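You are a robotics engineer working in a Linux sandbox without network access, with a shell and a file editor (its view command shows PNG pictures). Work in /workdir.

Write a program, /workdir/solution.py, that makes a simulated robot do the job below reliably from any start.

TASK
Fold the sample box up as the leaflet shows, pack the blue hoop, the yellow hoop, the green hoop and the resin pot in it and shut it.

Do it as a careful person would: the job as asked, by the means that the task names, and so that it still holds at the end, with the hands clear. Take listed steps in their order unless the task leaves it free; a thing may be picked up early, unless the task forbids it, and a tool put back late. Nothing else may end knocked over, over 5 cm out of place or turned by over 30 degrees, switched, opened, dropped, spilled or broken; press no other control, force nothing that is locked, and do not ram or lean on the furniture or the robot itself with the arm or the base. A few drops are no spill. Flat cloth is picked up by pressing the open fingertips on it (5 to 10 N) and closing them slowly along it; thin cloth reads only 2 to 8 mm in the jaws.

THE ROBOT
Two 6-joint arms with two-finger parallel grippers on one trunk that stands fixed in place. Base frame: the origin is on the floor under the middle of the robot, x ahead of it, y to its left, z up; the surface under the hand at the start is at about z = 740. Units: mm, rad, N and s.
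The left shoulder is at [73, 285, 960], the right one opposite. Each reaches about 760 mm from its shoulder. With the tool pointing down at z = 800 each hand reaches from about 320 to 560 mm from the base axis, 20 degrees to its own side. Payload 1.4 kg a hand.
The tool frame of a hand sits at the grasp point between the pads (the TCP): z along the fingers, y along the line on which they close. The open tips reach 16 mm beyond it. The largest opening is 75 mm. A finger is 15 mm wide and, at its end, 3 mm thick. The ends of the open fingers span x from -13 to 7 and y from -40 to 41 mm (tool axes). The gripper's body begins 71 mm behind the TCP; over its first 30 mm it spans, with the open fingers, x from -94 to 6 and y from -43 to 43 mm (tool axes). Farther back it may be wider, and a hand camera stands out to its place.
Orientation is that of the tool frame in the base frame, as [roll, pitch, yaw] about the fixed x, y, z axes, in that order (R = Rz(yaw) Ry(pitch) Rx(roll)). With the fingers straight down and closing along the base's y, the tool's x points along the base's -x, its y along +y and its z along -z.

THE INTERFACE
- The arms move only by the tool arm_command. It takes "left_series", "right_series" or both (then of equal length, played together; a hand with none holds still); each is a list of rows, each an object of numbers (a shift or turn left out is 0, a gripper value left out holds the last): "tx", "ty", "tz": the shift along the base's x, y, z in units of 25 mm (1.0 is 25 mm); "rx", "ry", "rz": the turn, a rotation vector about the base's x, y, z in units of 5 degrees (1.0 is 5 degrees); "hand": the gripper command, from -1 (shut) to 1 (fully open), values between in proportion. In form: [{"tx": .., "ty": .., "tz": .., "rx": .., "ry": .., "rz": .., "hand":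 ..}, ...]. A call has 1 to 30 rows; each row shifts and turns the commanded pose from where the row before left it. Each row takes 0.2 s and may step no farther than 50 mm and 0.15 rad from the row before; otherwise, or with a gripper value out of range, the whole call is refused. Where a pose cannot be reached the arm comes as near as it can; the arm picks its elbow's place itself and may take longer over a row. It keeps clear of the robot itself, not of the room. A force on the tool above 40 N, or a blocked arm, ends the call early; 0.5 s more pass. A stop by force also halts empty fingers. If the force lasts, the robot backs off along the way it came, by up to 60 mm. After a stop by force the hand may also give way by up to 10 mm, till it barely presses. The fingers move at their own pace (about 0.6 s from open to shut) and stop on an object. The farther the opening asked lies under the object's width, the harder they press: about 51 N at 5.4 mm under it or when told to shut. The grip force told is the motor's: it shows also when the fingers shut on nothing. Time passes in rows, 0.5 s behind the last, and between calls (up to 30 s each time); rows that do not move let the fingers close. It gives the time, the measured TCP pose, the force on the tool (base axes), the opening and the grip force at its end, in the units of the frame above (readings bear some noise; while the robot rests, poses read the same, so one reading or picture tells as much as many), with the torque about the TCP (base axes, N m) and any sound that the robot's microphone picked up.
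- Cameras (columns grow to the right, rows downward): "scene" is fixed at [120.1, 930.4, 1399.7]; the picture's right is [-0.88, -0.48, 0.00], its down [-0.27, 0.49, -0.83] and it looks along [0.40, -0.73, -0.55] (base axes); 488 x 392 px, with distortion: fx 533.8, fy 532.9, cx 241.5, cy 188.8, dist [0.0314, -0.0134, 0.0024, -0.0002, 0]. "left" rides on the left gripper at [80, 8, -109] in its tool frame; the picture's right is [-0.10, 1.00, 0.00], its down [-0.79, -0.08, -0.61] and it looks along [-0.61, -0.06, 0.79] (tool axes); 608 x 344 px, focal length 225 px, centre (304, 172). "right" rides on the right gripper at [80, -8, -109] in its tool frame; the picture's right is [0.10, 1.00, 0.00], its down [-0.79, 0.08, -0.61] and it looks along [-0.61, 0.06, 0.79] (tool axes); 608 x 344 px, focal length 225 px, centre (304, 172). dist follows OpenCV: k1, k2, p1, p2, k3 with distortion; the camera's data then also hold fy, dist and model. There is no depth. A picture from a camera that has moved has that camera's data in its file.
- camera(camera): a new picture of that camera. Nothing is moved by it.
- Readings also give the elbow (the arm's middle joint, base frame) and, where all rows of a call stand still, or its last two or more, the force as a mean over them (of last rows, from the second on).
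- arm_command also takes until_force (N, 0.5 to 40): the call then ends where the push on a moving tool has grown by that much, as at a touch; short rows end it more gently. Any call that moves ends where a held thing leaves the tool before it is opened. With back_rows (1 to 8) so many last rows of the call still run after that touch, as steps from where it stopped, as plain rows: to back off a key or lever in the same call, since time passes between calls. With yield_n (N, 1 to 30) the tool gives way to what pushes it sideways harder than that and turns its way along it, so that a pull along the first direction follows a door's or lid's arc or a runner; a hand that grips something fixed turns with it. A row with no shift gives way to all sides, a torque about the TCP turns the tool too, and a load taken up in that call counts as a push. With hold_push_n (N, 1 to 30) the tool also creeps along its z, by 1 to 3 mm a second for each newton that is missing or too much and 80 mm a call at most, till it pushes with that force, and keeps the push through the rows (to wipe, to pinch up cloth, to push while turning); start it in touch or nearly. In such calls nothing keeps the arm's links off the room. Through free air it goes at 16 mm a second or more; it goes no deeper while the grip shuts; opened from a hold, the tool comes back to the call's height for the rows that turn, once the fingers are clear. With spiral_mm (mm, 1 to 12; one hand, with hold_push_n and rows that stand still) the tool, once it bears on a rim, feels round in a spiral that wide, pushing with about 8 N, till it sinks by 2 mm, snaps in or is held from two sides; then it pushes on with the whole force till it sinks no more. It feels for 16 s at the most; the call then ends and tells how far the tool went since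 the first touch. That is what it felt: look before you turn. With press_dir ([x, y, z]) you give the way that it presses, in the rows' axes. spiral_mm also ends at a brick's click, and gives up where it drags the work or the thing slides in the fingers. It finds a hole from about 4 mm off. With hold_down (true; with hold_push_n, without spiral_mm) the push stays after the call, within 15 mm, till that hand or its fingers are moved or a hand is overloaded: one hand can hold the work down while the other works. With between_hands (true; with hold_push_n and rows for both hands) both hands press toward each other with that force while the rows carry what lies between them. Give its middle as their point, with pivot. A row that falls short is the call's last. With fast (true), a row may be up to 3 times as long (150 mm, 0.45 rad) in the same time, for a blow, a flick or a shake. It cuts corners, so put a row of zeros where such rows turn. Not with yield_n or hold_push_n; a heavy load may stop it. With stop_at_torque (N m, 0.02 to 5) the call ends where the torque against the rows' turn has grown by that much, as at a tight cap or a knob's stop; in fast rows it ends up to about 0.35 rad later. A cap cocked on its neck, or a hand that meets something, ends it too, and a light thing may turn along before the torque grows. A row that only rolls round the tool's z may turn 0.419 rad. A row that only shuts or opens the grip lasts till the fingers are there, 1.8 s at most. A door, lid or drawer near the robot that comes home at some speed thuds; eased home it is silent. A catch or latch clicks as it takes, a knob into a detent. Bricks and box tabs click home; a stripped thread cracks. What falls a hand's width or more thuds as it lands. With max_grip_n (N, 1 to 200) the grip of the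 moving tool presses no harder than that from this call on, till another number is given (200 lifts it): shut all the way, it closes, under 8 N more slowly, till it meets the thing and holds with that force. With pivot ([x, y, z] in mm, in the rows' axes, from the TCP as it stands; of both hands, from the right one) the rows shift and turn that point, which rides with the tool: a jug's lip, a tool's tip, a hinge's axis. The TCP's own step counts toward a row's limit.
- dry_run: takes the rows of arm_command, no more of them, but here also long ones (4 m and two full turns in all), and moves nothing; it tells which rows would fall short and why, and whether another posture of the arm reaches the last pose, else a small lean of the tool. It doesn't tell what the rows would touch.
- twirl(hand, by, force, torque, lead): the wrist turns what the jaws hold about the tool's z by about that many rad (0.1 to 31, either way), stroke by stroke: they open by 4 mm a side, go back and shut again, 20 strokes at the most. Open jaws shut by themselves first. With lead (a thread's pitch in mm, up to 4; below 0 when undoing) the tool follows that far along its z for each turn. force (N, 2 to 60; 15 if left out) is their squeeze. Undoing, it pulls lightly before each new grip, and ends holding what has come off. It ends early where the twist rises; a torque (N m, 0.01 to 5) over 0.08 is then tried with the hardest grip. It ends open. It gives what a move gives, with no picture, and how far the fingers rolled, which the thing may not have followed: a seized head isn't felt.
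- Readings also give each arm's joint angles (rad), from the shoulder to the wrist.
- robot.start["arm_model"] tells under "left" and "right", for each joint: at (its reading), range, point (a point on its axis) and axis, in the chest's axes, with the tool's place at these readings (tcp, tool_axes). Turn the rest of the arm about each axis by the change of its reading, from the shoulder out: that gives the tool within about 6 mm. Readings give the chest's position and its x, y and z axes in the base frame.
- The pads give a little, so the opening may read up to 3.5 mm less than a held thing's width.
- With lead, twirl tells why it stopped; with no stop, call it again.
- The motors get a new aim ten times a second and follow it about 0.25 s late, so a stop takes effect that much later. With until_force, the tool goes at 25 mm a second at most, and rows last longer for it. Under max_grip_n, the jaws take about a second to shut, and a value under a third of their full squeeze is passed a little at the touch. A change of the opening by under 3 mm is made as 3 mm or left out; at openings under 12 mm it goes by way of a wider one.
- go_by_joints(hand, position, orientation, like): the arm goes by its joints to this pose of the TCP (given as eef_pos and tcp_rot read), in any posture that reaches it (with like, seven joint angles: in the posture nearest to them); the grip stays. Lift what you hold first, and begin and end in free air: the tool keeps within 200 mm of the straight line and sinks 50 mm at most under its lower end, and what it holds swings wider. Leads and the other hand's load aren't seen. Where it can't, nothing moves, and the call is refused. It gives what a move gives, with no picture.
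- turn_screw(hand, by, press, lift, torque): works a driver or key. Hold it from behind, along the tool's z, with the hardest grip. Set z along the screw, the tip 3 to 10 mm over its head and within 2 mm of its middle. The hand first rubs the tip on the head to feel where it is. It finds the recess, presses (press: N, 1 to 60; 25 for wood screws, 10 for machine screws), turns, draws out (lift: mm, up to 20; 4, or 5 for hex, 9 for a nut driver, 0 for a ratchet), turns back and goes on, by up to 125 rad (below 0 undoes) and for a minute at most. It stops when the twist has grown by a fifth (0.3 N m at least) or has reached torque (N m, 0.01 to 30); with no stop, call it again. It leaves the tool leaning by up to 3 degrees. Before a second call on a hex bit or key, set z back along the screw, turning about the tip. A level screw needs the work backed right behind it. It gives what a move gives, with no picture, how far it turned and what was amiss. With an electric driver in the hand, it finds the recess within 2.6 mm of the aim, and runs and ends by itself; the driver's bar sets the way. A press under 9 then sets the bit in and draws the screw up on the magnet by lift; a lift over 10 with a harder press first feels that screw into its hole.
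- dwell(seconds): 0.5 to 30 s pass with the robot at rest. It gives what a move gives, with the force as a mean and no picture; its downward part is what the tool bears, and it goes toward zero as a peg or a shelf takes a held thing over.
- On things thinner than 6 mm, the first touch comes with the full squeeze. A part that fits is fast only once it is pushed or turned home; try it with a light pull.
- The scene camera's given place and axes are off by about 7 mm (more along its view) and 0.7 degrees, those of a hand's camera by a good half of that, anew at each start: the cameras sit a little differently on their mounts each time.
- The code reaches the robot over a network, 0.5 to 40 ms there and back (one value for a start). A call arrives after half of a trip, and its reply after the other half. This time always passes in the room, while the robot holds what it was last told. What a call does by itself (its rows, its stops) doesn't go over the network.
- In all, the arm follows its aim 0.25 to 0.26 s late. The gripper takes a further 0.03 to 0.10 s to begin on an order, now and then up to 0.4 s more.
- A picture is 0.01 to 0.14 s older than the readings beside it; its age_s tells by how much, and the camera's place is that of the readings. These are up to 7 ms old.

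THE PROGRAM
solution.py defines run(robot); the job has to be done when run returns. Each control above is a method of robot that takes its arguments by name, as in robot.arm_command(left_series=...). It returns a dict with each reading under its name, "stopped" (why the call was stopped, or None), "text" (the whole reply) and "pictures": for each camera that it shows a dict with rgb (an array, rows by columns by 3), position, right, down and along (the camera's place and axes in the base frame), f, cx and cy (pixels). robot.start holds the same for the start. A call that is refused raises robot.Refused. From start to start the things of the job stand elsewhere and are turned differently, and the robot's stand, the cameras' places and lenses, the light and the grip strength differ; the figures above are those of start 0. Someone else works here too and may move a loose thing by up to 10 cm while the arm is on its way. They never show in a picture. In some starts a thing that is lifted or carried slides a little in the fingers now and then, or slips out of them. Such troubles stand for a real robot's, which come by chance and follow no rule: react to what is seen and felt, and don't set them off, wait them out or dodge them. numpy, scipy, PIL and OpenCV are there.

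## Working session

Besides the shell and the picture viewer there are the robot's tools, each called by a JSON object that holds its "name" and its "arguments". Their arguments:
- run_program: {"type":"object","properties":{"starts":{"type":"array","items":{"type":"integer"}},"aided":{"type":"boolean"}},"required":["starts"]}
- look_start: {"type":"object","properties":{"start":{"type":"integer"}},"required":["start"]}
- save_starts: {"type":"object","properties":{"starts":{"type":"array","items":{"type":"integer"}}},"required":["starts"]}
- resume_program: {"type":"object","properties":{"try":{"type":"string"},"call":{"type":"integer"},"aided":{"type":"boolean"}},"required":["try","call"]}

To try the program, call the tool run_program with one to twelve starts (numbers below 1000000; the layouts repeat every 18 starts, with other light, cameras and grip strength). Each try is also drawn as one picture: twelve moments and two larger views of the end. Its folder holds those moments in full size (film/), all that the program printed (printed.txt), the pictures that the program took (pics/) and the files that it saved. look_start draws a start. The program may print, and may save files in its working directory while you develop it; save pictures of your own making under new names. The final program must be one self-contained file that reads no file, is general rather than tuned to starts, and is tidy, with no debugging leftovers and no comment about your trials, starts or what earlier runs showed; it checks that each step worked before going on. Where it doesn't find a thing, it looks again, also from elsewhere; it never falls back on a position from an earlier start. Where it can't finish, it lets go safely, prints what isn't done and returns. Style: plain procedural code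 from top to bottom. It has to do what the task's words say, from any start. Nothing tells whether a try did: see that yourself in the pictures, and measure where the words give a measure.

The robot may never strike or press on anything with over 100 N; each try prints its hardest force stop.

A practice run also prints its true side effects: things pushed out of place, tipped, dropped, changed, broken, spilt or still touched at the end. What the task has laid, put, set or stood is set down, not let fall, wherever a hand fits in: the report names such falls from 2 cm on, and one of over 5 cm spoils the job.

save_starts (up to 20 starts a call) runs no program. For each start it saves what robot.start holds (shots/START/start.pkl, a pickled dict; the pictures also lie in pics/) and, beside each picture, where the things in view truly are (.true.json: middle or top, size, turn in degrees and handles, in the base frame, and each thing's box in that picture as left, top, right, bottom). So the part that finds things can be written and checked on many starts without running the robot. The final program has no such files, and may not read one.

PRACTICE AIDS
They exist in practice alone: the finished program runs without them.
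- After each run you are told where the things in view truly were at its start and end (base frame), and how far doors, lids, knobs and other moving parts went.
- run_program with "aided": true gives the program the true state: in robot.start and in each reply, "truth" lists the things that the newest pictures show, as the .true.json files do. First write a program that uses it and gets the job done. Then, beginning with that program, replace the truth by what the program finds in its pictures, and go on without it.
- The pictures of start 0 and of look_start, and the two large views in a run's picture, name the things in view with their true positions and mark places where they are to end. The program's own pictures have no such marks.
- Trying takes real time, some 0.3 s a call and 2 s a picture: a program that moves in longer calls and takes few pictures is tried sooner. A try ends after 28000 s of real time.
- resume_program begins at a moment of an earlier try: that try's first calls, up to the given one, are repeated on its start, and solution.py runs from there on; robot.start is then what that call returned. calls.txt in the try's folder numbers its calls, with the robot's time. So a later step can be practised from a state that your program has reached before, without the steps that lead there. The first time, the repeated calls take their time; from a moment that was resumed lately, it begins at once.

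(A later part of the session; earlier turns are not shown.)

```bash
cd /workdir && cat src/p1*.py
```

```text
"""Folds a mailer box from its flat blank, packs three hoops and a pot in it and shuts it.

Lengths are in mm, forces in N, joint angles in rad and all other angles in degrees. The hands' ways are
given in the box's frame: its origin lies on the table under the middle of the box's floor, u points from
the front wall to the lid, v to the left and z up. A waypoint is (fingertip, tool axes[, push[, opening]]).
"""
import itertools
import re

import cv2
import numpy as np
from scipy.ndimage import map_coordinates
from scipy.optimize import least_squares
from scipy.spatial.distance import cdist
from scipy.spatial.transform import Rotation

DEG = np.pi / 180
U, V, UP = np.eye(3)
ZERO = np.zeros(3)
DOWN = np.diag([-1., 1, -1])
TABLE = 740
HANDS = ('left', 'right')
OTHER = {'left': 'right', 'right': 'left'}
SIDE = {'left': 1, 'right': -1}

state = {}


# ---------------------------------------------------------------- geometry

def vec(*values):
    return np.array(values, float)


def unit(vector):
    return vector / np.linalg.norm(vector, axis=-1, keepdims=True)


def sin(angle):
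    return np.sin(angle * DEG)


def cos(angle):
    return np.cos(angle * DEG)


def lean(component):
    """The angle between a unit vector and the plane from which it has this component."""
    return abs(np.arcsin(np.clip(component, -1, 1))) / DEG


def spin(vector):
    """The rotation matrix of a rotation vector in degrees."""
    return Rotation.from_rotvec(vector * DEG).as_matrix()


def spin_of(matrix):
    return Rotation.from_matrix(matrix).as_rotvec() / DEG


def ray(out, angle):
    """The level direction out, raised by the angle."""
    return out * cos(angle) + UP * sin(angle)


def axes_of(closing, along=-UP):
    """Tool axes with the fingers along one direction and closing along another."""
    return np.array([np.cross(closing, along), closing, along]).T


# ---------------------------------------------------------------- the arms

LOW = vec(-2.583, -1.536, .035, -1.536, .035, -2.059)
HIGH = vec(3.019, 2.059, 3.054, 1.536, 3.107, 2.059)
LINKS = vec(20, 264, np.hypot(245, 60), 74)
BEND = np.arctan2(60, 245)
CUFF_TO_TCP = vec(44, 0, 166.4)
TIP = vec(2.5, 0, 16)
JOINT_LAG = vec(.03, .25, .17, .72, .75, .65) * DEG
JOINT_STIFFNESS = vec(250, 250, 220, 18, 14, 9) * 1000
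CAMERA_PLACE = {hand: vec(80, 7.8 * SIDE[hand], -109.2) for hand in HANDS}
CAMERA_AXES = {hand: spin(spin_of(vec((-.097 * s, -.787, -.609), (.995, -.077 * s, -.06 * s), (0, -.612, .791))))
               for hand, s in SIDE.items()}


def arm_points(hand, q):
    """Shoulder, elbow, wrist and cuff for joint angles of shape (..., 6)."""
    pitch = np.cumsum(q[..., :4] * vec(0, 1, 1, 1), -1) + vec(np.pi / 2, 0, -BEND, 0)
    out, up = np.cumsum(LINKS * np.sin(pitch), -1), np.cumsum(LINKS * np.cos(pitch), -1)
    yaw = -SIDE[hand] * q[..., :1]
    return np.stack([60 + out * np.cos(yaw), 300 * SIDE[hand] + out * np.sin(yaw), 960 + up], -1)


def forward(hand, q):
    """The TCP's pose for these joint angles."""
    s = -SIDE[hand]
    cuff = Rotation.from_euler('ZYX', np.stack([s * q[..., 0], q[..., 1:4].sum(-1), s * (q[..., 4] - np.pi / 2)], -1))
    axes = (cuff * Rotation.from_rotvec(s * q[..., 5:] * UP)).as_matrix()
    return arm_points(hand, q)[..., 3, :] + axes @ CUFF_TO_TCP, axes


def inverse(hand, tcp, axes):
    """The joint angles for poses of the TCP."""
    s = -SIDE[hand]
    cuff = tcp - axes @ CUFF_TO_TCP - vec(60, -300 * s, 960)
    yaw = np.arctan2(cuff[..., 1], cuff[..., 0])
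    ahead = np.cos(yaw)[..., None] * axes[..., 0, :] + np.sin(yaw)[..., None] * axes[..., 1, :]
    aside = np.cos(yaw)[..., None] * axes[..., 1, :] - np.sin(yaw)[..., None] * axes[..., 0, :]
    pitch = np.arctan2(ahead[..., 2], axes[..., 2, 2]) % (2 * np.pi)
    swing = -np.arcsin(np.clip(aside[..., 2], -1, 1))
    along = np.sin(pitch) * ahead[..., 0] + np.cos(pitch) * axes[..., 2, 0]
    roll = np.arctan2(np.cos(swing) * aside[..., 0] + np.sin(swing) * along,
                      np.cos(pitch) * ahead[..., 0] - np.sin(pitch) * axes[..., 2, 0])
    out = np.hypot(cuff[..., 0], cuff[..., 1]) - LINKS[0] - LINKS[3] * np.sin(pitch)
    up = cuff[..., 2] - LINKS[3] * np.cos(pitch)
    upper, fore = LINKS[1:3]
    elbow = np.arccos(np.clip((out ** 2 + up ** 2 - upper ** 2 - fore ** 2) / (2 * upper * fore), -1, 1))
    shoulder = np.arctan2(out, up) - np.arctan2(fore * np.sin(elbow), upper + fore * np.cos(elbow))
    return np.stack([s * yaw, shoulder, elbow + BEND, pitch - shoulder - elbow - BEND, np.pi / 2 + s * swing,
                     s * roll], -1)


def sag(q):
    """How far gravity bends the joints beyond their readings."""
    fore, pitch = q[1] + q[2] - BEND, q[1:4].sum()
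    return DEG * vec(0, 0, -.7 * np.sin(fore), .75 * np.sin(pitch) * np.sin(q[4]), .3 * np.cos(pitch) * np.cos(q[4]), 0)


def true_tool(hand, q, errors):
    """Where the TCP truly is. The errors are those of the joints (6), the base (3) and the camera's mount (6)."""
    tcp, axes = forward(hand, q + errors[:6] * DEG + sag(q))
    return tcp + errors[6:9], axes


def true_camera(hand, q, errors):
    tcp, axes = true_tool(hand, q, errors)
    return tcp + axes @ (CAMERA_PLACE[hand] + errors[12:]), axes @ spin(errors[9:12]) @ CAMERA_AXES[hand]


def joints_for(hand, tip, axes):
    """The joint readings at which the fingertip truly has this pose in the base frame."""
    errors = state['errors'][hand]
    q = inverse(hand, tip - axes @ TIP - errors[6:9], axes) - errors[:6] * DEG
    return q - sag(q - sag(q))


def joint_torques(hand, q, push):
    """The joint torques with which the fingertip exerts this force and torque."""
    tcp, axes = forward(hand, q + np.vstack([np.zeros(6), np.eye(6) * 1e-5]))
    tip = tcp + axes @ TIP
    return np.c_[tip[1:] - tip[0], spin_of(axes[1:] @ axes[0].T) * DEG] @ push / 1e-5


# ---------------------------------------------------------------- moving

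def to_base(point, axes):
    origin, frame = state['box']
    return origin + frame @ point, frame @ axes


def to_box(point, axes):
    origin, frame = state['box']
    return (point - origin) @ frame, frame.T @ axes


def reading(hand):
    reply = state['reply']
    return vec(*reply[hand + '_eef_pos']), Rotation.from_euler('xyz', reply[hand + '_tcp_rot']).as_matrix()


def opening_of(hand):
    return state['reply'][hand + '_opening']


def measured(hand):
    """The fingertip's true pose in the base frame."""
    tcp, axes = true_tool(hand, inverse(hand, *reading(hand)), state['errors'][hand])
    return tcp + axes @ TIP, axes


def where(hand):
    return to_box(*measured(hand))


def aim_of(hand):
    return to_box(*state[hand]['aim'])


def restart(hand):
    """Takes the measured pose as the commanded one, as the robot does after a stop."""
    state[hand] = {'command': reading(hand), 'aim': measured(hand), 'push': np.zeros(6), 'lag': np.zeros(6)}


def command(**arguments):
    reply = state['reply'] = state['robot'].arm_command(**arguments)
    state['clicks'] += sum(line.count('click') for line in reply['text'].split('\n') if 'heard' in line)
    return reply


def gripper_value(opening):
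    return float(np.clip(opening / 37.5 - 1, -1, 1))


def grip(hand, opening, force=200):
    """Opens or shuts the fingers and gives the opening they come to."""
    command(**{hand + '_series': [{'hand': gripper_value(opening)}]}, max_grip_n=force)
    return opening_of(hand)


def subdivide(hand, way, step, turn):
    """Cuts a way into small steps in the base frame."""
    (tip, axes), push, opening = state[hand]['aim'], state[hand]['push'], opening_of(hand)
    steps = []
    for point in way:
        new_tip, new_axes = to_base(*point[:2])
        new_push = np.r_[point[2] if len(point) > 2 else ZERO, ZERO][:6]
        new_push = (new_push.reshape(2, 3) @ state['box'][1].T).ravel()
        new_opening = point[3] if len(point) > 3 else opening
        twist = spin_of(new_axes @ axes.T)
        count = 1 + int(max(np.linalg.norm(new_tip - tip) / step, np.linalg.norm(twist) / turn,
                            np.linalg.norm((new_push - push)[:3]) / 4))
        for k in np.arange(1, count + 1) / count:
            steps.append((tip + (new_tip - tip) * k, spin(twist * k) @ axes, push + (new_push - push) * k,
                          opening + (new_opening - opening) * k if len(point) > 3 else None))
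        tip, axes, push, opening = new_tip, new_axes, new_push, new_opening
    return steps


def row_for(hand, tip, axes, push, opening):
    """The next row. It leads the soft joints by their friction and by what the push bends them."""
    arm = state[hand]
    q = joints_for(hand, tip, axes)
    arm['lag'] = np.clip(arm['lag'] + (q - joints_for(hand, *arm['aim'])) / (.25 * DEG), -1, 1)
    q = q + JOINT_LAG * arm['lag'] + joint_torques(hand, q, push) / JOINT_STIFFNESS
    tcp, turned = forward(hand, np.clip(q, LOW + vec(0, 0, BEND, 0, 0, 0) + .005, HIGH - .005))
    shift, twist = tcp - arm['command'][0], spin_of(turned @ arm['command'][1].T)
    scale = 1 / max(1, np.linalg.norm(shift) / 49, np.linalg.norm(twist) / 8.4)
    arm.update(command=(arm['command'][0] + shift * scale, spin(twist * scale) @ arm['command'][1]),
               aim=(tip, axes), push=push)
    row = dict(zip(('tx', 'ty', 'tz', 'rx', 'ry', 'rz'), map(float, np.r_[shift / 25, twist / 5] * scale)))
    return row if opening is None else dict(row, hand=gripper_value(opening))


def drive(ways, step=25, turn=5.2, opening=None, settle=False, **options):
    """Moves one hand or both along their ways and tells whether they got to the end.

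    An opening is asked for in the first row. With settle the way ends in free air, and what the joints fall
    short there is made up for from then on.
    """
    steps = {hand: subdivide(hand, way, step, turn) for hand, way in ways.items()}
    count, done = max(map(len, steps.values())), 0
    while done < count:
        series = {}
        for hand in ways:
            points = (steps[hand] + steps[hand][-1:] * count)[done:min(count, done + 30)]
            series[hand + '_series'] = rows = [row_for(hand, *point) for point in points]
            if opening is not None and not done:
                rows[0]['hand'] = gripper_value(opening)
        reply = command(**series, **options)
        stop = reply['stopped'] or ''
        short = [hand for hand in ways if hand + ' hand out of reach' in reply['text']]
        for hand in HANDS:
            if hand in ways and "row's line" in stop:
                state[hand]['command'][0][2], state[hand]['aim'][0][2] = reading(hand)[0][2], measured(hand)[0][2]
            elif stop and (hand in ways or hand + ' hand' in stop) or hand in short:
                restart(hand)
        released = re.search(r'row (\d+).*left the tool', stop)
        if short or stop and not released:
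            return False
        done += max(1, int(released[1])) if released else 30
    for hand in ways if settle else ():
        wanted, read, told = forward(hand, joints_for(hand, *state[hand]['aim'])), reading(hand), state[hand]['command']
        state[hand]['command'] = (told[0] + .7 * (read[0] - wanted[0]),
                                  spin(.7 * spin_of(read[1] @ wanted[1].T)) @ told[1])
    return True


def go(hand, way, **options):
    return drive({hand: way}, **options)


def travel(hand, tip, axes, opening=None):
    """Goes by the joints to a pose in free air, with the fingertip never under the lower end of its way."""
    start, goal = state[hand]['aim'], to_base(tip, axes)
    first, last = joints_for(hand, *start), joints_for(hand, *goal)
    count = 1 + int(max(abs(last - first).max() / .11, np.linalg.norm(spin_of(goal[1] @ start[1].T)) / 6.5,
                        np.linalg.norm(goal[0] - start[0]) / 35))
    way = []
    for k in np.arange(1, count) / count:
        tcp, turned = true_tool(hand, first + (last - first) * k, state['errors'][hand])
        point = np.maximum(tcp + turned @ TIP, vec(-np.inf, -np.inf, min(start[0][2], goal[0][2])))
        way.append(to_box(point, turned))
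    options = {} if opening is None else {'opening': opening, 'max_grip_n': 200}
    return go(hand, way + [(tip, axes)], step=45, turn=8, settle=True, **options)


def rise(hand, height):
    tip, axes = aim_of(hand)
    if tip[2] < height - 20:
        go(hand, [(vec(tip[0], tip[1], height), axes)])


def hover(hand, tip, axes, opening=None, height=75):
    """Brings the hand over a pose, above the walls of the box."""
    rise(hand, min(height, 75))
    return travel(hand, vec(tip[0], tip[1], height), axes, opening)


def park(hand):
    """Takes the hand out of the other's way."""
    place = vec(300, 330 * SIDE[hand], 930)
    if np.linalg.norm(state[hand]['aim'][0] - place) > 30:
        rise(hand, 110)
        travel(hand, *to_box(place, DOWN))


def touch(hand, tip, axes):
    """Lowers the fingertip until it meets something and gives how far above this pose that was."""
    go(hand, [(tip + UP * 8, axes)], step=15, settle=True)
    go(hand, [(tip - UP * 6, axes)], step=3, until_force=3)
    return where(hand)[0][2] - tip[2]


def let_go(hand, height=75):
    """Takes a pressing fingertip off, straight up from where it has got to."""
    tip, axes = where(hand)
    go(hand, [(tip + UP * 5, axes), (vec(tip[0], tip[1], height), axes)], step=15, settle=True)


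# ---------------------------------------------------------------- choosing a way

TIP_CORNERS = vec((-4.5, -2, 0), (-4.5, 2, 0), (4, -2, 0), (4, 2, 0))
STIFF_LINE = unit(CUFF_TO_TCP + TIP)
ATTITUDES = np.array([spin(vec(sin(way), -cos(way), 0) * tilt) @ spin(UP * roll) @ DOWN
                      for tilt in range(0, 61, 5)
                      for way in np.linspace(0, 360, max(1, int(sin(tilt) * 72)), endpoint=False)
                      for roll in range(0, 360, 10)])


def overhang(axes, direction):
    """How far the end of the shut fingers stands out from the fingertip in this direction."""
    return (TIP_CORNERS @ axes.T @ direction).max()


def hand_spheres(opening):
    """Spheres (x, y, z, radius) that fill the fingers, the gripper and its camera, from the fingertip."""
    spheres = []
    for back in (8, 18, 30, 44, 58, 72, 87):
        radius = 1 + .1 * back
        spheres += [(x, s * (opening / 2 + radius), 16 - back, radius) for s in (1, -1)
                    for x in np.linspace(6.5 - radius, radius - 2 - .95 * back, 2 + back // 22)]
    spheres += [(x, y, -88, 18) for x in (-78, -44, -10) for y in (-36, 0, 36)]
    spheres += [(-44, 0, -120, 36), (-44, 0, -166, 36), (80, 0, -109, 22), (50, 0, -115, 12), (22, 0, -118, 12)]
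    return vec(*spheres) - np.r_[TIP, 0]


def postures(hand, tips, axes, opening=None):
    """For poses in the box's frame: how far the joints are from their limits, or the arm's spheres."""
    (origin, frame), errors = state['box'], state['errors'][hand]
    tips, axes = origin + tips @ frame.T, frame @ axes
    q = inverse(hand, tips - axes @ TIP - errors[6:9], axes) - errors[:6] * DEG
    if opening is None:
        return np.minimum(np.minimum(q - LOW, HIGH - q).min(-1), (q[..., 2] - BEND) / 2 - .1)
    shape, joints = hand_spheres(opening), arm_points(hand, q) + errors[6:9]
    share = np.maximum(0, 1 - abs(np.r_[0:1:.2, 1:2:1 / 6, 2, 2.5][:, None] - np.arange(4)))
    wrist, cuff = joints[..., 2:3, :], joints[..., 3:, :]
    across_arm = np.cross(UP, joints[..., :1, :] - vec(60, 300 * SIDE[hand], 960) - errors[6:9])
    motor = cuff + unit(np.cross(cuff - wrist, across_arm)) * vec([38], [74])
    centres = np.concatenate([tips[..., None, :] + shape[:, :3] @ axes.swapaxes(-1, -2), share @ joints, motor], -2)
    radii = np.r_[shape[:, 3], [38] * (len(share) - 2), 48, 42, 34, 34]
    return np.concatenate([centres, np.broadcast_to(radii[:, None], centres.shape[:-1] + (1,))], -1)


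def room_taken(hand, way, opening=0):
    """The spheres that the arm fills along a way."""
    return postures(hand, vec(*[p[0] for p in way]), vec(*[p[1] for p in way]), opening).reshape(-1, 4)


def cheapest(hand, tips, axes, costs, avoid=None, opening=0, margin=.15, room=15):
    """Of n ways, as tips (n, k, 3) and axes (n, k, 3, 3), the cheapest: its cost and its index.

    Coming near a joint limit, the table, the robot's stand or the spheres to avoid adds to the cost.
    """
    shape = (len(costs), max(tips.shape[-2], axes.shape[-3]), 3)
    tips, axes = np.broadcast_to(tips, shape), np.broadcast_to(axes, shape + (3,))
    spare = postures(hand, tips, axes).min(1)
    costs = costs + 300 * np.maximum(0, margin - spare) + 1000 * (spare < 0)
    best = (np.inf, 0)
    for some in np.array_split(np.argsort(costs)[:3000], 1 + min(len(costs), 3000) // 40):
        if costs[some[0]] > best[0]:
            break
        spheres = postures(hand, tips[some], axes[some], opening).reshape(len(some), -1, 4)
        x, _, z, radius = spheres.transpose(2, 0, 1)
        gaps = np.minimum(z - TABLE, np.hypot(np.maximum(0, x - 156), np.maximum(0, z - 850)))
        gaps = np.where(radius > 9.9, gaps, np.inf)
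        if avoid is not None:
            apart = cdist(spheres[..., :3].reshape(-1, 3), avoid[:, :3]) - avoid[:, 3]
            gaps = np.minimum(gaps, apart.min(1).reshape(gaps.shape))
        gaps = (gaps - radius).min(1)
        total = costs[some] + 2 * np.maximum(0, room - gaps) + 3 * np.maximum(0, 8 - gaps)
        best = min(best, (total.min(), some[total.argmin()]))
    return best


def choose(hands, options, make_way, cost, **limits):
    """Tries the hands with every combination of options; gives the best's cost, hand, options and way."""
    combinations = list(itertools.product(*options))
    ways = [make_way(*combination) for combination in combinations]
    tips, axes = (vec(*[[point[i] for point in way] for way in ways]) for i in (0, 1))
    costs = vec(*[cost(*combination) for combination in combinations])
    (total, index), hand = min((cheapest(hand, tips, axes, costs, **limits), hand) for hand in hands)
    return total, hand, combinations[index], ways[index]
```

```bash
cd /workdir && cat src/p2.py
```

```text
# ---------------------------------------------------------------- the box

CARD = 2.8


def mirrored(*half):
    return [*half, *[(u, -v) for u, v in reversed(half)]]


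def lay_out_panels():
    """Each panel's parent, a point of its crease, the way out from there and its outline in the flat blank."""
    panels = {
        'floor': (None, (0, 0), U, mirrored((-69.1, 86.5), (69, 86.5))),
        'front wall': ('floor', (-69.1, 0), -U, mirrored((-117, 87.5), (-69.1, 87.5))),
        'wall top': ('front wall', (-117, 0), -U, mirrored((-123.8, 83.5), (-117, 83.5))),
        'inner wall': ('wall top', (-123.8, 0), -U, mirrored((-171.3, 80.7), (-123.8, 83.5))),
        'back wall': ('floor', (69, 0), U, mirrored((69, 87), (117.4, 87))),
        'lid': ('back wall', (117.4, 0), U, mirrored((117.4, 83), (245.4, 83))),
        'lid flap': ('lid', (245.4, 0), U, mirrored((245.4, 77), (284.2, 65)))}
    for side, s in SIDE.items():
        for name, parent, crease, out, outline in (
                ('tab', 'inner wall', (-171.3, 0), -U, ((-171.3, 29), (-174.3, 31), (-174.3, 64), (-171.3, 66))),
                ('side', 'floor', (0, 86.5), V * s, ((-67, 86.5), (-67, 135), (67, 135), (67, 86.5))),
                ('front ear', side + ' side', (-65.7, 0), -U,
                 ((-65.7, 90), (-126, 90), (-126, 122.5), (-104.5, 133), (-65.7, 133))),
                ('back ear', side + ' side', (65.7, 0), U,
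                 ((65.7, 90), (120.7, 90), (120.7, 122.5), (101, 133), (65.7, 133))),
                ('lid wing', 'lid', (195, 81.7), V * s,
                 ((124, 81.7), (125.5, 92), (130, 98.5), (145, 110.5), (166, 122), (222.5, 122), (237.5, 81.7)))):
            panels[f'{side} {name}'] = (parent, vec(*crease) * (1, s), out, vec(*outline) * (1, s))
    return {name: (parent, vec(*crease, CARD / 2), out, vec(*[(u, v, CARD / 2) for u, v in outline]))
            for name, (parent, crease, out, outline) in panels.items()}


def rim_of(corners):
    """Points every 4 mm round a polygon, and the rim's direction at each, which is zero at the corners."""
    points, directions = [], []
    for start, end in zip(corners, np.roll(corners, -1, 0)):
        shares = np.linspace(0, 1, 1 + int(np.linalg.norm(end - start) / 4), endpoint=False)[:, None]
        points.append(start + (end - start) * shares)
        directions.append(unit(end - start) * (shares > 0))
    return np.vstack(points), np.vstack(directions)


PANELS = lay_out_panels()
RIMS = {name: rim_of(panel[3]) for name, panel in PANELS.items()}
FLAT = dict.fromkeys(PANELS, 0.)


def lineage(name):
    return [] if name is None else [name] + lineage(PANELS[name][0])


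def panel_poses(angles):
    """For each panel, the shift and the turn that take it from the flat blank to its folded place."""
    poses = {None: (ZERO, np.eye(3))}
    for name, (parent, crease, out, _) in PANELS.items():
        shift, turn = poses[parent]
        folded = turn @ spin(np.cross(out, UP) * angles[name])
        poses[name] = (shift + turn @ crease - folded @ crease, folded)
    return poses


def set_box(x, y, yaw):
    state['box'] = (vec(x, y, TABLE), spin(UP * yaw))


def box_pose():
    origin, frame = state['box']
    return vec(origin[0], origin[1], np.arctan2(frame[1, 0], frame[0, 0]) / DEG)


# ---------------------------------------------------------------- seeing

def prepare(camera, picture):
    """A picture with its camera's pose and with maps of its light and of where it shows card (1) or none (-1)."""
    rgb, focal, centre = picture['rgb'], picture['f'], vec(picture['cx'], picture['cy'])
    if 'dist' in picture:
        lens = vec((focal, 0, centre[0]), (0, picture['fy'], centre[1]), (0, 0, 1))
        rgb = cv2.undistort(rgb, lens, vec(*picture['dist']), None, lens * vec(1, focal / picture['fy'], 1))
    axes = spin(spin_of(vec(picture['right'], picture['down'], picture['along']).T))
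    view = {'focal': focal, 'centre': centre, 'pose': (vec(*picture['position']), axes)}
    if camera in HANDS:
        tool = axes @ CAMERA_AXES[camera].T
        view['joints'] = inverse(camera, view['pose'][0] - tool @ CAMERA_PLACE[camera], tool)
        view['pose'] = true_camera(camera, view['joints'], state['errors'][camera])
    rgb = cv2.GaussianBlur(rgb.astype(np.float32), (0, 0), .7)
    if camera not in state['white']:
        state['white'][camera] = np.median(rgb[rgb[..., 2] >= np.percentile(rgb[..., 2], 85)], 0)
    rgb = view['rgb'] = rgb / state['white'][camera]
    light = view['light'] = rgb.mean(2)
    tint = view['tint'] = (rgb[..., 0] - rgb[..., 2]) / (3 * light + .15)
    card = np.clip((tint - .055) / .035, -1, 1)
    view['card'] = card * (light > np.where(card > 0, .15, .42)) * (tint < .22)
    return view


def take(camera):
    return prepare(camera, state['robot'].camera(camera=camera)['pictures'][camera])


def project(view, pose, points):
    """The pixels of points for a camera of this pose; those behind it lie far outside the picture."""
    local = (points - pose[0]) @ pose[1]
    return view['centre'] + view['focal'] * local[..., :2] / np.maximum(local[..., 2:], 5)


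def pixel_values(image, pixels):
    return map_coordinates(image, [pixels[..., 1], pixels[..., 0]], order=1, cval=0)


def outline(view, pose, angles):
    """The box's outline as the camera sees it: its points, their panels and the outward normals in the picture."""
    height, width = view['light'].shape
    mask = np.zeros((2 * height, 2 * width), np.uint8)
    poses, faces, tangents, owners = panel_poses(angles), [], [], []
    for name, (points, directions) in RIMS.items():
        shift, turn = poses[name]
        both = shift + (points[:, None] + vec(UP, -UP) * CARD / 2) @ turn.T
        ahead = (both[:, 0] - pose[0]) @ pose[1][:, 2] > 15
        if ahead.any():
            corners = (project(view, pose, both[ahead]).reshape(-1, 2) * 32).astype(np.int32)
            cv2.fillConvexPoly(mask, cv2.convexHull(corners), 1, shift=4)
        keep = ahead & directions.any(1)
        faces.append(both[keep])
        tangents.append(directions[keep] @ turn.T)
        owners += [name] * keep.sum()
    faces, tangents = np.vstack(faces), np.vstack(tangents)
    pixels = project(view, pose, faces)
    along = project(view, pose, faces[:, 0] + tangents) - pixels[:, 0]
    normals = unit(along[:, ::-1] * (1, -1) + 1e-9)
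    faces, pixels, normals = np.vstack([faces] * 2), np.vstack([pixels] * 2), np.vstack([normals, -normals])
    outer = np.arange(len(faces)), np.einsum('nfk,nk->nf', pixels, normals).argmax(1)
    covered = pixel_values(mask, 2 * (pixels[outer][:, None] + normals[:, None] * vec(-1.5, 1, 2.5, 4.5)[:, None]))
    free = (covered == (1, 0, 0, 0)).all(1)
    return faces[outer][free], np.array(owners * 2)[free], normals[free], mask[::2, ::2]


def edge_offsets(view, pixels, normals, reach):
    """How far along the normals card gives way to the table, and for which pixels it does so within reach."""
    offsets = np.arange(-reach - 3, reach + 3.1, .5)
    lines = pixels[:, None] + normals[:, None] * offsets[:, None]
    card, light, tint = (pixel_values(view[key], lines) for key in ('card', 'light', 'tint'))
    colour = tint * (light + .05)
    drop = (colour[:, 4:-8] - colour[:, 8:-4]) * (card[:, :-12] > .3) * (card[:, 12:] < -.3)
    peak = np.clip(drop.argmax(1), 1, drop.shape[1] - 2)
    before, at, after = (drop[np.arange(len(peak)), peak + k] for k in (-1, 0, 1))
    found = (at > .015) & (at >= before) & (at >= after)
    return offsets[peak + 6] + .25 * (before - after) / np.minimum(before - 2 * at + after, -1e-5), found


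def fit_box(view, pose, angles, pivot, spread, bends, reaches):
    """Fits the box's outline to a picture; gives the camera's pose in the box's frame, the angles and the support.

    The box may turn about the pivot and shift, with the spread as standard deviations, and its creases may
    give by the bends. The support is the number of outline points on an edge, and their share.
    """
    spread = np.r_[spread, list(bends.values())]
    change, fitted, turned = np.zeros(len(spread)), pose, dict(angles)
    for reach in reaches:
        points, owners, normals, _ = outline(view, fitted, turned)
        pixels = project(view, fitted, points)
        offsets, found = edge_offsets(view, pixels, normals, reach)
        inward = ((pixels - view['centre']) * normals).sum(1) / view['focal']
        depth = (points - fitted[0]) @ fitted[1][:, 2]
        slope = np.c_[normals, -inward] @ fitted[1].T * (view['focal'] / depth)[:, None]
        columns, poses = [np.cross(points - pivot, slope) * DEG, slope], panel_poses(turned)
        for name in bends:
            (shift, turn), (_, crease, out, _) = poses[name], PANELS[name]
            moved = np.isin(owners, [other for other in PANELS if name in lineage(other)])
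            columns.append(np.cross(points - shift - turn @ crease, slope) @ turn @ np.cross(out, UP) * DEG * moved)
        slopes, step = np.column_stack(columns), 0 * change
        for _ in range(4):
            weighted = slopes.T * found / (1 + ((offsets - slopes @ step) / (.3 + reach / 6)) ** 2) / (1 + reach / 2)
            step = np.linalg.solve(weighted @ slopes + np.diag(spread ** -2), weighted @ offsets - change / spread ** 2)
        change += step
        back = spin(-change[:3])
        fitted = (pivot + back @ (pose[0] - pivot - change[3:6]), back @ pose[1])
        turned.update({name: angles[name] + bend for name, bend in zip(bends, change[6:])})
    beside = pixel_values(view['card'], pixels[:, None] + normals[:, None] * vec(-3, 3)[:, None])
    support = (found & (abs(offsets) < 1.5)).sum()
    return fitted, turned, (support, support / max(1, support, (abs(beside) > .3).all(1).sum()))


def search(view, image, inside, outside, around, reach, step, turns):
    """The place (x, y, yaw) round a given one at which a shape has the image high inside and low outside."""
    shifts = np.arange(-reach, reach + .1, step)
    places = vec(*itertools.product(around[0] + shifts, around[1] + shifts, [TABLE]))
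    image, best = cv2.GaussianBlur(image, (0, 0), 1.5), (-np.inf,)
    for yaw in around[2] + turns:
        pixels = project(view, view['pose'], places[:, None] + np.vstack([inside, outside]) @ spin(UP * yaw).T)
        values = cv2.remap(image, pixels.astype(np.float32), None, cv2.INTER_NEAREST)
        scores = values[:, :len(inside)].mean(1) - values[:, len(inside):].mean(1)
        best = max(best, (scores.max(), *places[scores.argmax(), :2], yaw))
    return vec(*best[1:])


def search_box(view, reach, step, turns):
    """Looks for the box, folded as it is, round the place where it was."""
    above = {'focal': 400, 'centre': vec(300, 300), 'light': np.zeros((600, 600))}
    eye = to_box(*view['pose'])[0]
    pose = (eye, axes_of(unit(np.cross(U, U * 55 - eye)), unit(U * 55 - eye)))
    above['focal'] = np.linalg.norm(eye - U * 55) * .8
    points, _, normals, _ = outline(above, pose, state['angles'])
    points, aside = points[::4], normals[::4] @ pose[1][:, :2].T
    sight = points - eye
    aside = unit(aside - sight * aside[:, 2:] / sight[:, 2:]) * (4 + .6 * step)
    set_box(*search(view, view['card'], points - aside, points + aside, box_pose(), reach, step, turns))


def fit_flat(view):
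    """The pose of the camera over the flat blank, from the picture alone, or None."""
    pose = to_box(*view['pose'])
    pivot = pose[0] + pose[1][:, 2] * 150
    pose, _, (count, share) = fit_box(view, pose, FLAT, pivot, vec(4, 4, 4, 25, 25, 25), {},
                                      (30, 30, 20, 20, 12, 8, 5, 3, 3, 3))
    return pose if count > 70 and share > .75 else None


def fingertips(view):
    """The pixels of the open fingers' tips, in a hand's own picture."""
    tips = []
    for left in (215, 335):
        patch = cv2.resize(view['light'][125:185, left:left + 60], None, fx=4, fy=4)
        dark = patch < (np.percentile(patch[-20:], 8) + min(np.median(patch[:20]), .7)) / 2
        dark = cv2.morphologyEx(dark.astype(np.uint8), cv2.MORPH_OPEN, np.ones((7, 7)))
        count, labels, stats, _ = cv2.connectedComponentsWithStats(dark)
        if count < 2:
            return np.full((2, 2), np.nan)
        rows, columns = np.nonzero(labels == 1 + stats[1:, cv2.CC_STAT_AREA].argmax())
        tips.append((left + (columns[rows < rows.min() + 14].mean() + .5) / 4 - .5, 124.5 + rows.min() / 4))
    return vec(*tips)


def solve_errors(sightings):
    """Finds the errors of both arms and the blank's place that best explain the views of the blank."""
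    tip_corners = vec((6.5, -39.4, 16), (6.5, 39.4, 16))
    usual = np.r_[[3] * 6, [10] * 3, [.5] * 3, [4] * 3]

    def misfits(guess):
        set_box(*guess[:3])
        out = []
        for hand, errors in zip(HANDS, guess[3:].reshape(2, -1)):
            out.append(errors / usual)
            for view in sightings[hand]:
                (place, axes), seen = to_box(*true_camera(hand, view['joints'], errors)), view['seen']
                out += [spin_of(seen[1] @ axes.T) / .3, place - seen[0] + 150 * (axes - seen[1])[:, 2]]
            if sightings[hand]:
                mount = (CAMERA_PLACE[hand] + errors[12:], spin(errors[9:12]) @ CAMERA_AXES[hand])
                tips = np.nanmedian([view['tips'] for view in sightings[hand]], 0)
                out.append(np.nan_to_num(project(sightings[hand][0], mount, tip_corners) - tips).ravel() / .4)
        return np.concatenate(out)

    guess = np.r_[box_pose(), state['errors']['left'], state['errors']['right']]
    guess = least_squares(misfits, guess, loss='soft_l1', f_scale=2, x_scale=np.r_[10, 10, 2, usual, usual],
                          max_nfev=15).x
    set_box(*guess[:3])
    for hand, errors in zip(HANDS, guess[3:].reshape(2, -1)):
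        q = joints_for(hand, *state[hand]['aim'])
        state['errors'][hand] = errors
        tcp, axes = true_tool(hand, q, errors)
        state[hand]['aim'] = (tcp + axes @ TIP, axes)


def viewpoints(hand, count):
    """Poses from which the hand's camera sees the blank well, in postures as unlike each other as can be."""
    random = np.random.default_rng(0)
    axes = ATTITUDES[random.integers(len(ATTITUDES), size=6000)]
    tips = random.uniform((-130, -130, 60), (130, 130, 110), (len(axes), 3))
    eyes, sights = tips + axes @ (CAMERA_PLACE[hand] - TIP), axes @ CAMERA_AXES[hand]
    corners = np.vstack([PANELS[name][3] for name in PANELS if 'ear' in name or 'wing' in name or 'wall' in name])
    local = (corners - eyes[:, None]) @ sights
    x, y = local[..., 0] / np.maximum(local[..., 2], 1), local[..., 1] / np.maximum(local[..., 2], 1)
    shown = ((abs(x) < 1.3) & (y > -.72) & (y < np.where(abs(x) < .7, 0, .3))).mean(1)
    good = (lean(axes[:, 2, 2]) > 52) & (postures(hand, tips[:, None], axes[:, None])[:, 0] > .12)
    spheres = postures(hand, tips, axes, 75)
    good &= ((spheres[..., 0] - spheres[..., 3] > 175) | (spheres[..., 2] - spheres[..., 3] > 870)).all(1)
    good &= shown >= min(.6, np.percentile(shown[good], 60))
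    tips, axes = tips[good], axes[good]
    joints = vec(*[joints_for(hand, *to_base(*pose)) for pose in zip(tips, axes)]) * (1, 1.5, 1, 1.5, 1.5, .6)
    chosen = [int(np.argmax(shown[good] - .3 * np.linalg.norm(joints - joints.mean(0), axis=1)))]
    while len(chosen) < count:
        chosen.append(cdist(joints, joints[chosen]).min(1).argmax())
    chosen[1:] = sorted(chosen[1:], key=lambda index: joints[index, 5])
    return [(tips[index], axes[index]) for index in chosen]


def find_blank():
    """Finds the flat blank and measures on it how the arms and their cameras differ from their readings."""
    sightings = {hand: [] for hand in HANDS}
    first = {camera: prepare(camera, picture) for camera, picture in state['robot'].start['pictures'].items()}
    for hand in HANDS:
        if hand == 'right':
            park('left')
        else:
            set_box(400, 100, 0)
            search_box(first['scene'], 260, 13, np.arange(0, 360, 5))
            park('right')
        for pose in viewpoints(hand, 9):
            travel(hand, *pose, 75)
            view, before = take(hand), state['box']
            if len(sightings[hand]) < 2:
                search_box(view, 72, 8, np.arange(-12, 13, 3))
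            view.update(seen=fit_flat(view), tips=fingertips(view))
            state['box'] = before
            if view['seen']:
                sightings[hand].append(view)
                solve_errors(sightings)
        if len(sightings[hand]) < 5:
            raise RuntimeError('the flat blank was not found')
    park('right')


def rim_contrast(view, pose, angles, name):
    """How sharply the light changes across a panel's free edges, which also shows them in front of other card."""
    (points, directions), (_, crease, out, _), (shift, turn) = RIMS[name], PANELS[name], panel_poses(angles)[name]
    free = directions.any(1) & ((points - crease) @ out > 12)
    pixels, ahead = (project(view, pose, shift + (points + directions * k)[free] @ turn.T) for k in (0, 1))
    lines = pixels[:, None] + unit((ahead - pixels)[:, None, ::-1] * (1, -1) + 1e-9) * np.arange(-3, 4)[:, None]
    light, card = pixel_values(view['light'], lines[:, 1:-1]), pixel_values(view['card'], lines)
    seen = (card.max(1) > .5) & (abs(card[:, [0, -1]]) > .3).all(1)
    return np.where(seen, np.minimum(abs(np.diff(np.log(light + .05))).sum(1), .5), .1).mean()


def likeliest_angle(view, pose, angles, name):
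    """The angle of a panel that best fits the card and the edges in the picture; in doubt, the expected one."""
    def score(angle):
        trial = {**angles, name: angle}
        cover = (outline(view, pose, trial)[3] * view['card']).sum()
        return cover + 2500 * rim_contrast(view, pose, trial, name) - 2 * abs(angle - angles[name])

    return max(range(-60 if 'ear' in name else 0, 130, 3), key=score)


def look(hand, *doubtful):
    """Measures the box's place and angles with a hand's camera; the doubtful panels may be at any angle."""
    view, before = take(hand), state['box']
    spread = vec(.4, .4, 3, 8, 8, 1.5)
    bends = {name: 4 for name, angle in state['angles'].items() if angle or name in doubtful}
    for reach, step, turn in ((0, 0, 0), (36, 6, 12), (130, 10, 45)):
        state['box'] = before
        if reach:
            search_box(view, reach, step, np.arange(-turn, turn + 1, 3))
        tip, angles = where(hand)[0], dict(state['angles'])
        pose = fit_box(view, to_box(*view['pose']), angles, tip, spread, {}, (14, 10, 6))[0]
        for name in doubtful:
            angles[name] = likeliest_angle(view, pose, angles, name)
        pose, angles, (count, share) = fit_box(view, pose, angles, tip, spread, bends, (8, 5, 3, 3))
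        state['support'] = count, share
        if count > 35 and share > .65:
            frame, tip = view['pose'][1] @ pose[1].T, measured(hand)[0]
            yaw = np.arctan2(frame[1, 0], frame[0, 0]) / DEG
            set_box(*(tip - spin(UP * yaw) @ (pose[0] + (tip - view['pose'][0]) @ frame))[:2], yaw)
            state['angles'] = angles
            return True
    state['box'] = before
    return False


def viewpoint(hands, target, distance):
    """The hand and its pose from which the camera best looks down on a point, ahead of the fingers."""
    plans = []
    for hand in hands:
        sights = ATTITUDES @ CAMERA_AXES[hand] @ unit(vec(0, -.3, 1))
        tips = target - distance * sights - ATTITUDES @ (CAMERA_PLACE[hand] - TIP)
        costs = 90 - lean(sights[:, 2]) + 8 * np.linalg.norm(ATTITUDES - aim_of(hand)[1], axis=(1, 2))
        cost, index = cheapest(hand, tips[:, None], ATTITUDES[:, None], costs, margin=.1)
        plans.append((cost, hand, tips[index], ATTITUDES[index]))
    return min(plans, key=lambda plan: plan[0])[1:]


def view_from_above(hand, target, distance):
    _, tip, axes = viewpoint([hand], target, distance)
    rise(hand, min(tip[2], 90))
    travel(hand, tip, axes)


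def observe(hand, *doubtful):
    """Looks at the box from where the hand is and, where that isn't enough, from elsewhere."""
    if look(hand, *doubtful):
        return
    for target, distance in ((U * 20, 330), (U * 70, 400), (-U * 30, 400)):
        view_from_above(hand, target, distance)
        if look(hand, *doubtful):
            return
    raise RuntimeError('the box was lost from sight')


BOARD = vec(80, 85, 8)


def match_board(view, around, reach, step, turns):
    """The place of the grey board in a picture, near a given one."""
    grey = np.clip((.76 - view['light']) / .08, -1, 1) * (view['light'] > .36)
    grey = np.where(view['card'] > .5, -1, grey).astype(np.float32)
    square = rim_of(vec((-80, -80, 0), (-80, 80, 0), (80, 80, 0), (80, -80, 0)))[0][::4] / 80
    inside, outside = (square * (BOARD + margin) + UP * BOARD[2] for margin in (-2 - step * .7, 2 + step * .7))
    return search(view, grey, inside, outside, around, reach, step, turns)


def find_board():
    """Finds the board with the things, to the right of the blank, so that the box can be kept clear of it."""
    board = box_pose() * (1, 1, 0) - (0, 270, 0)
    for reach, step, turns in ((180, 12, np.arange(0, 90, 9)), (60, 6, np.arange(0, 180, 6))):
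        view_from_above('right', to_box(vec(*board[:2], TABLE), DOWN)[0], 380)
        view = take('right')
        board = match_board(view, board, reach, step, turns)
    state['board'] = match_board(view, board, 8, 2, np.arange(-4, 5, 2))
```

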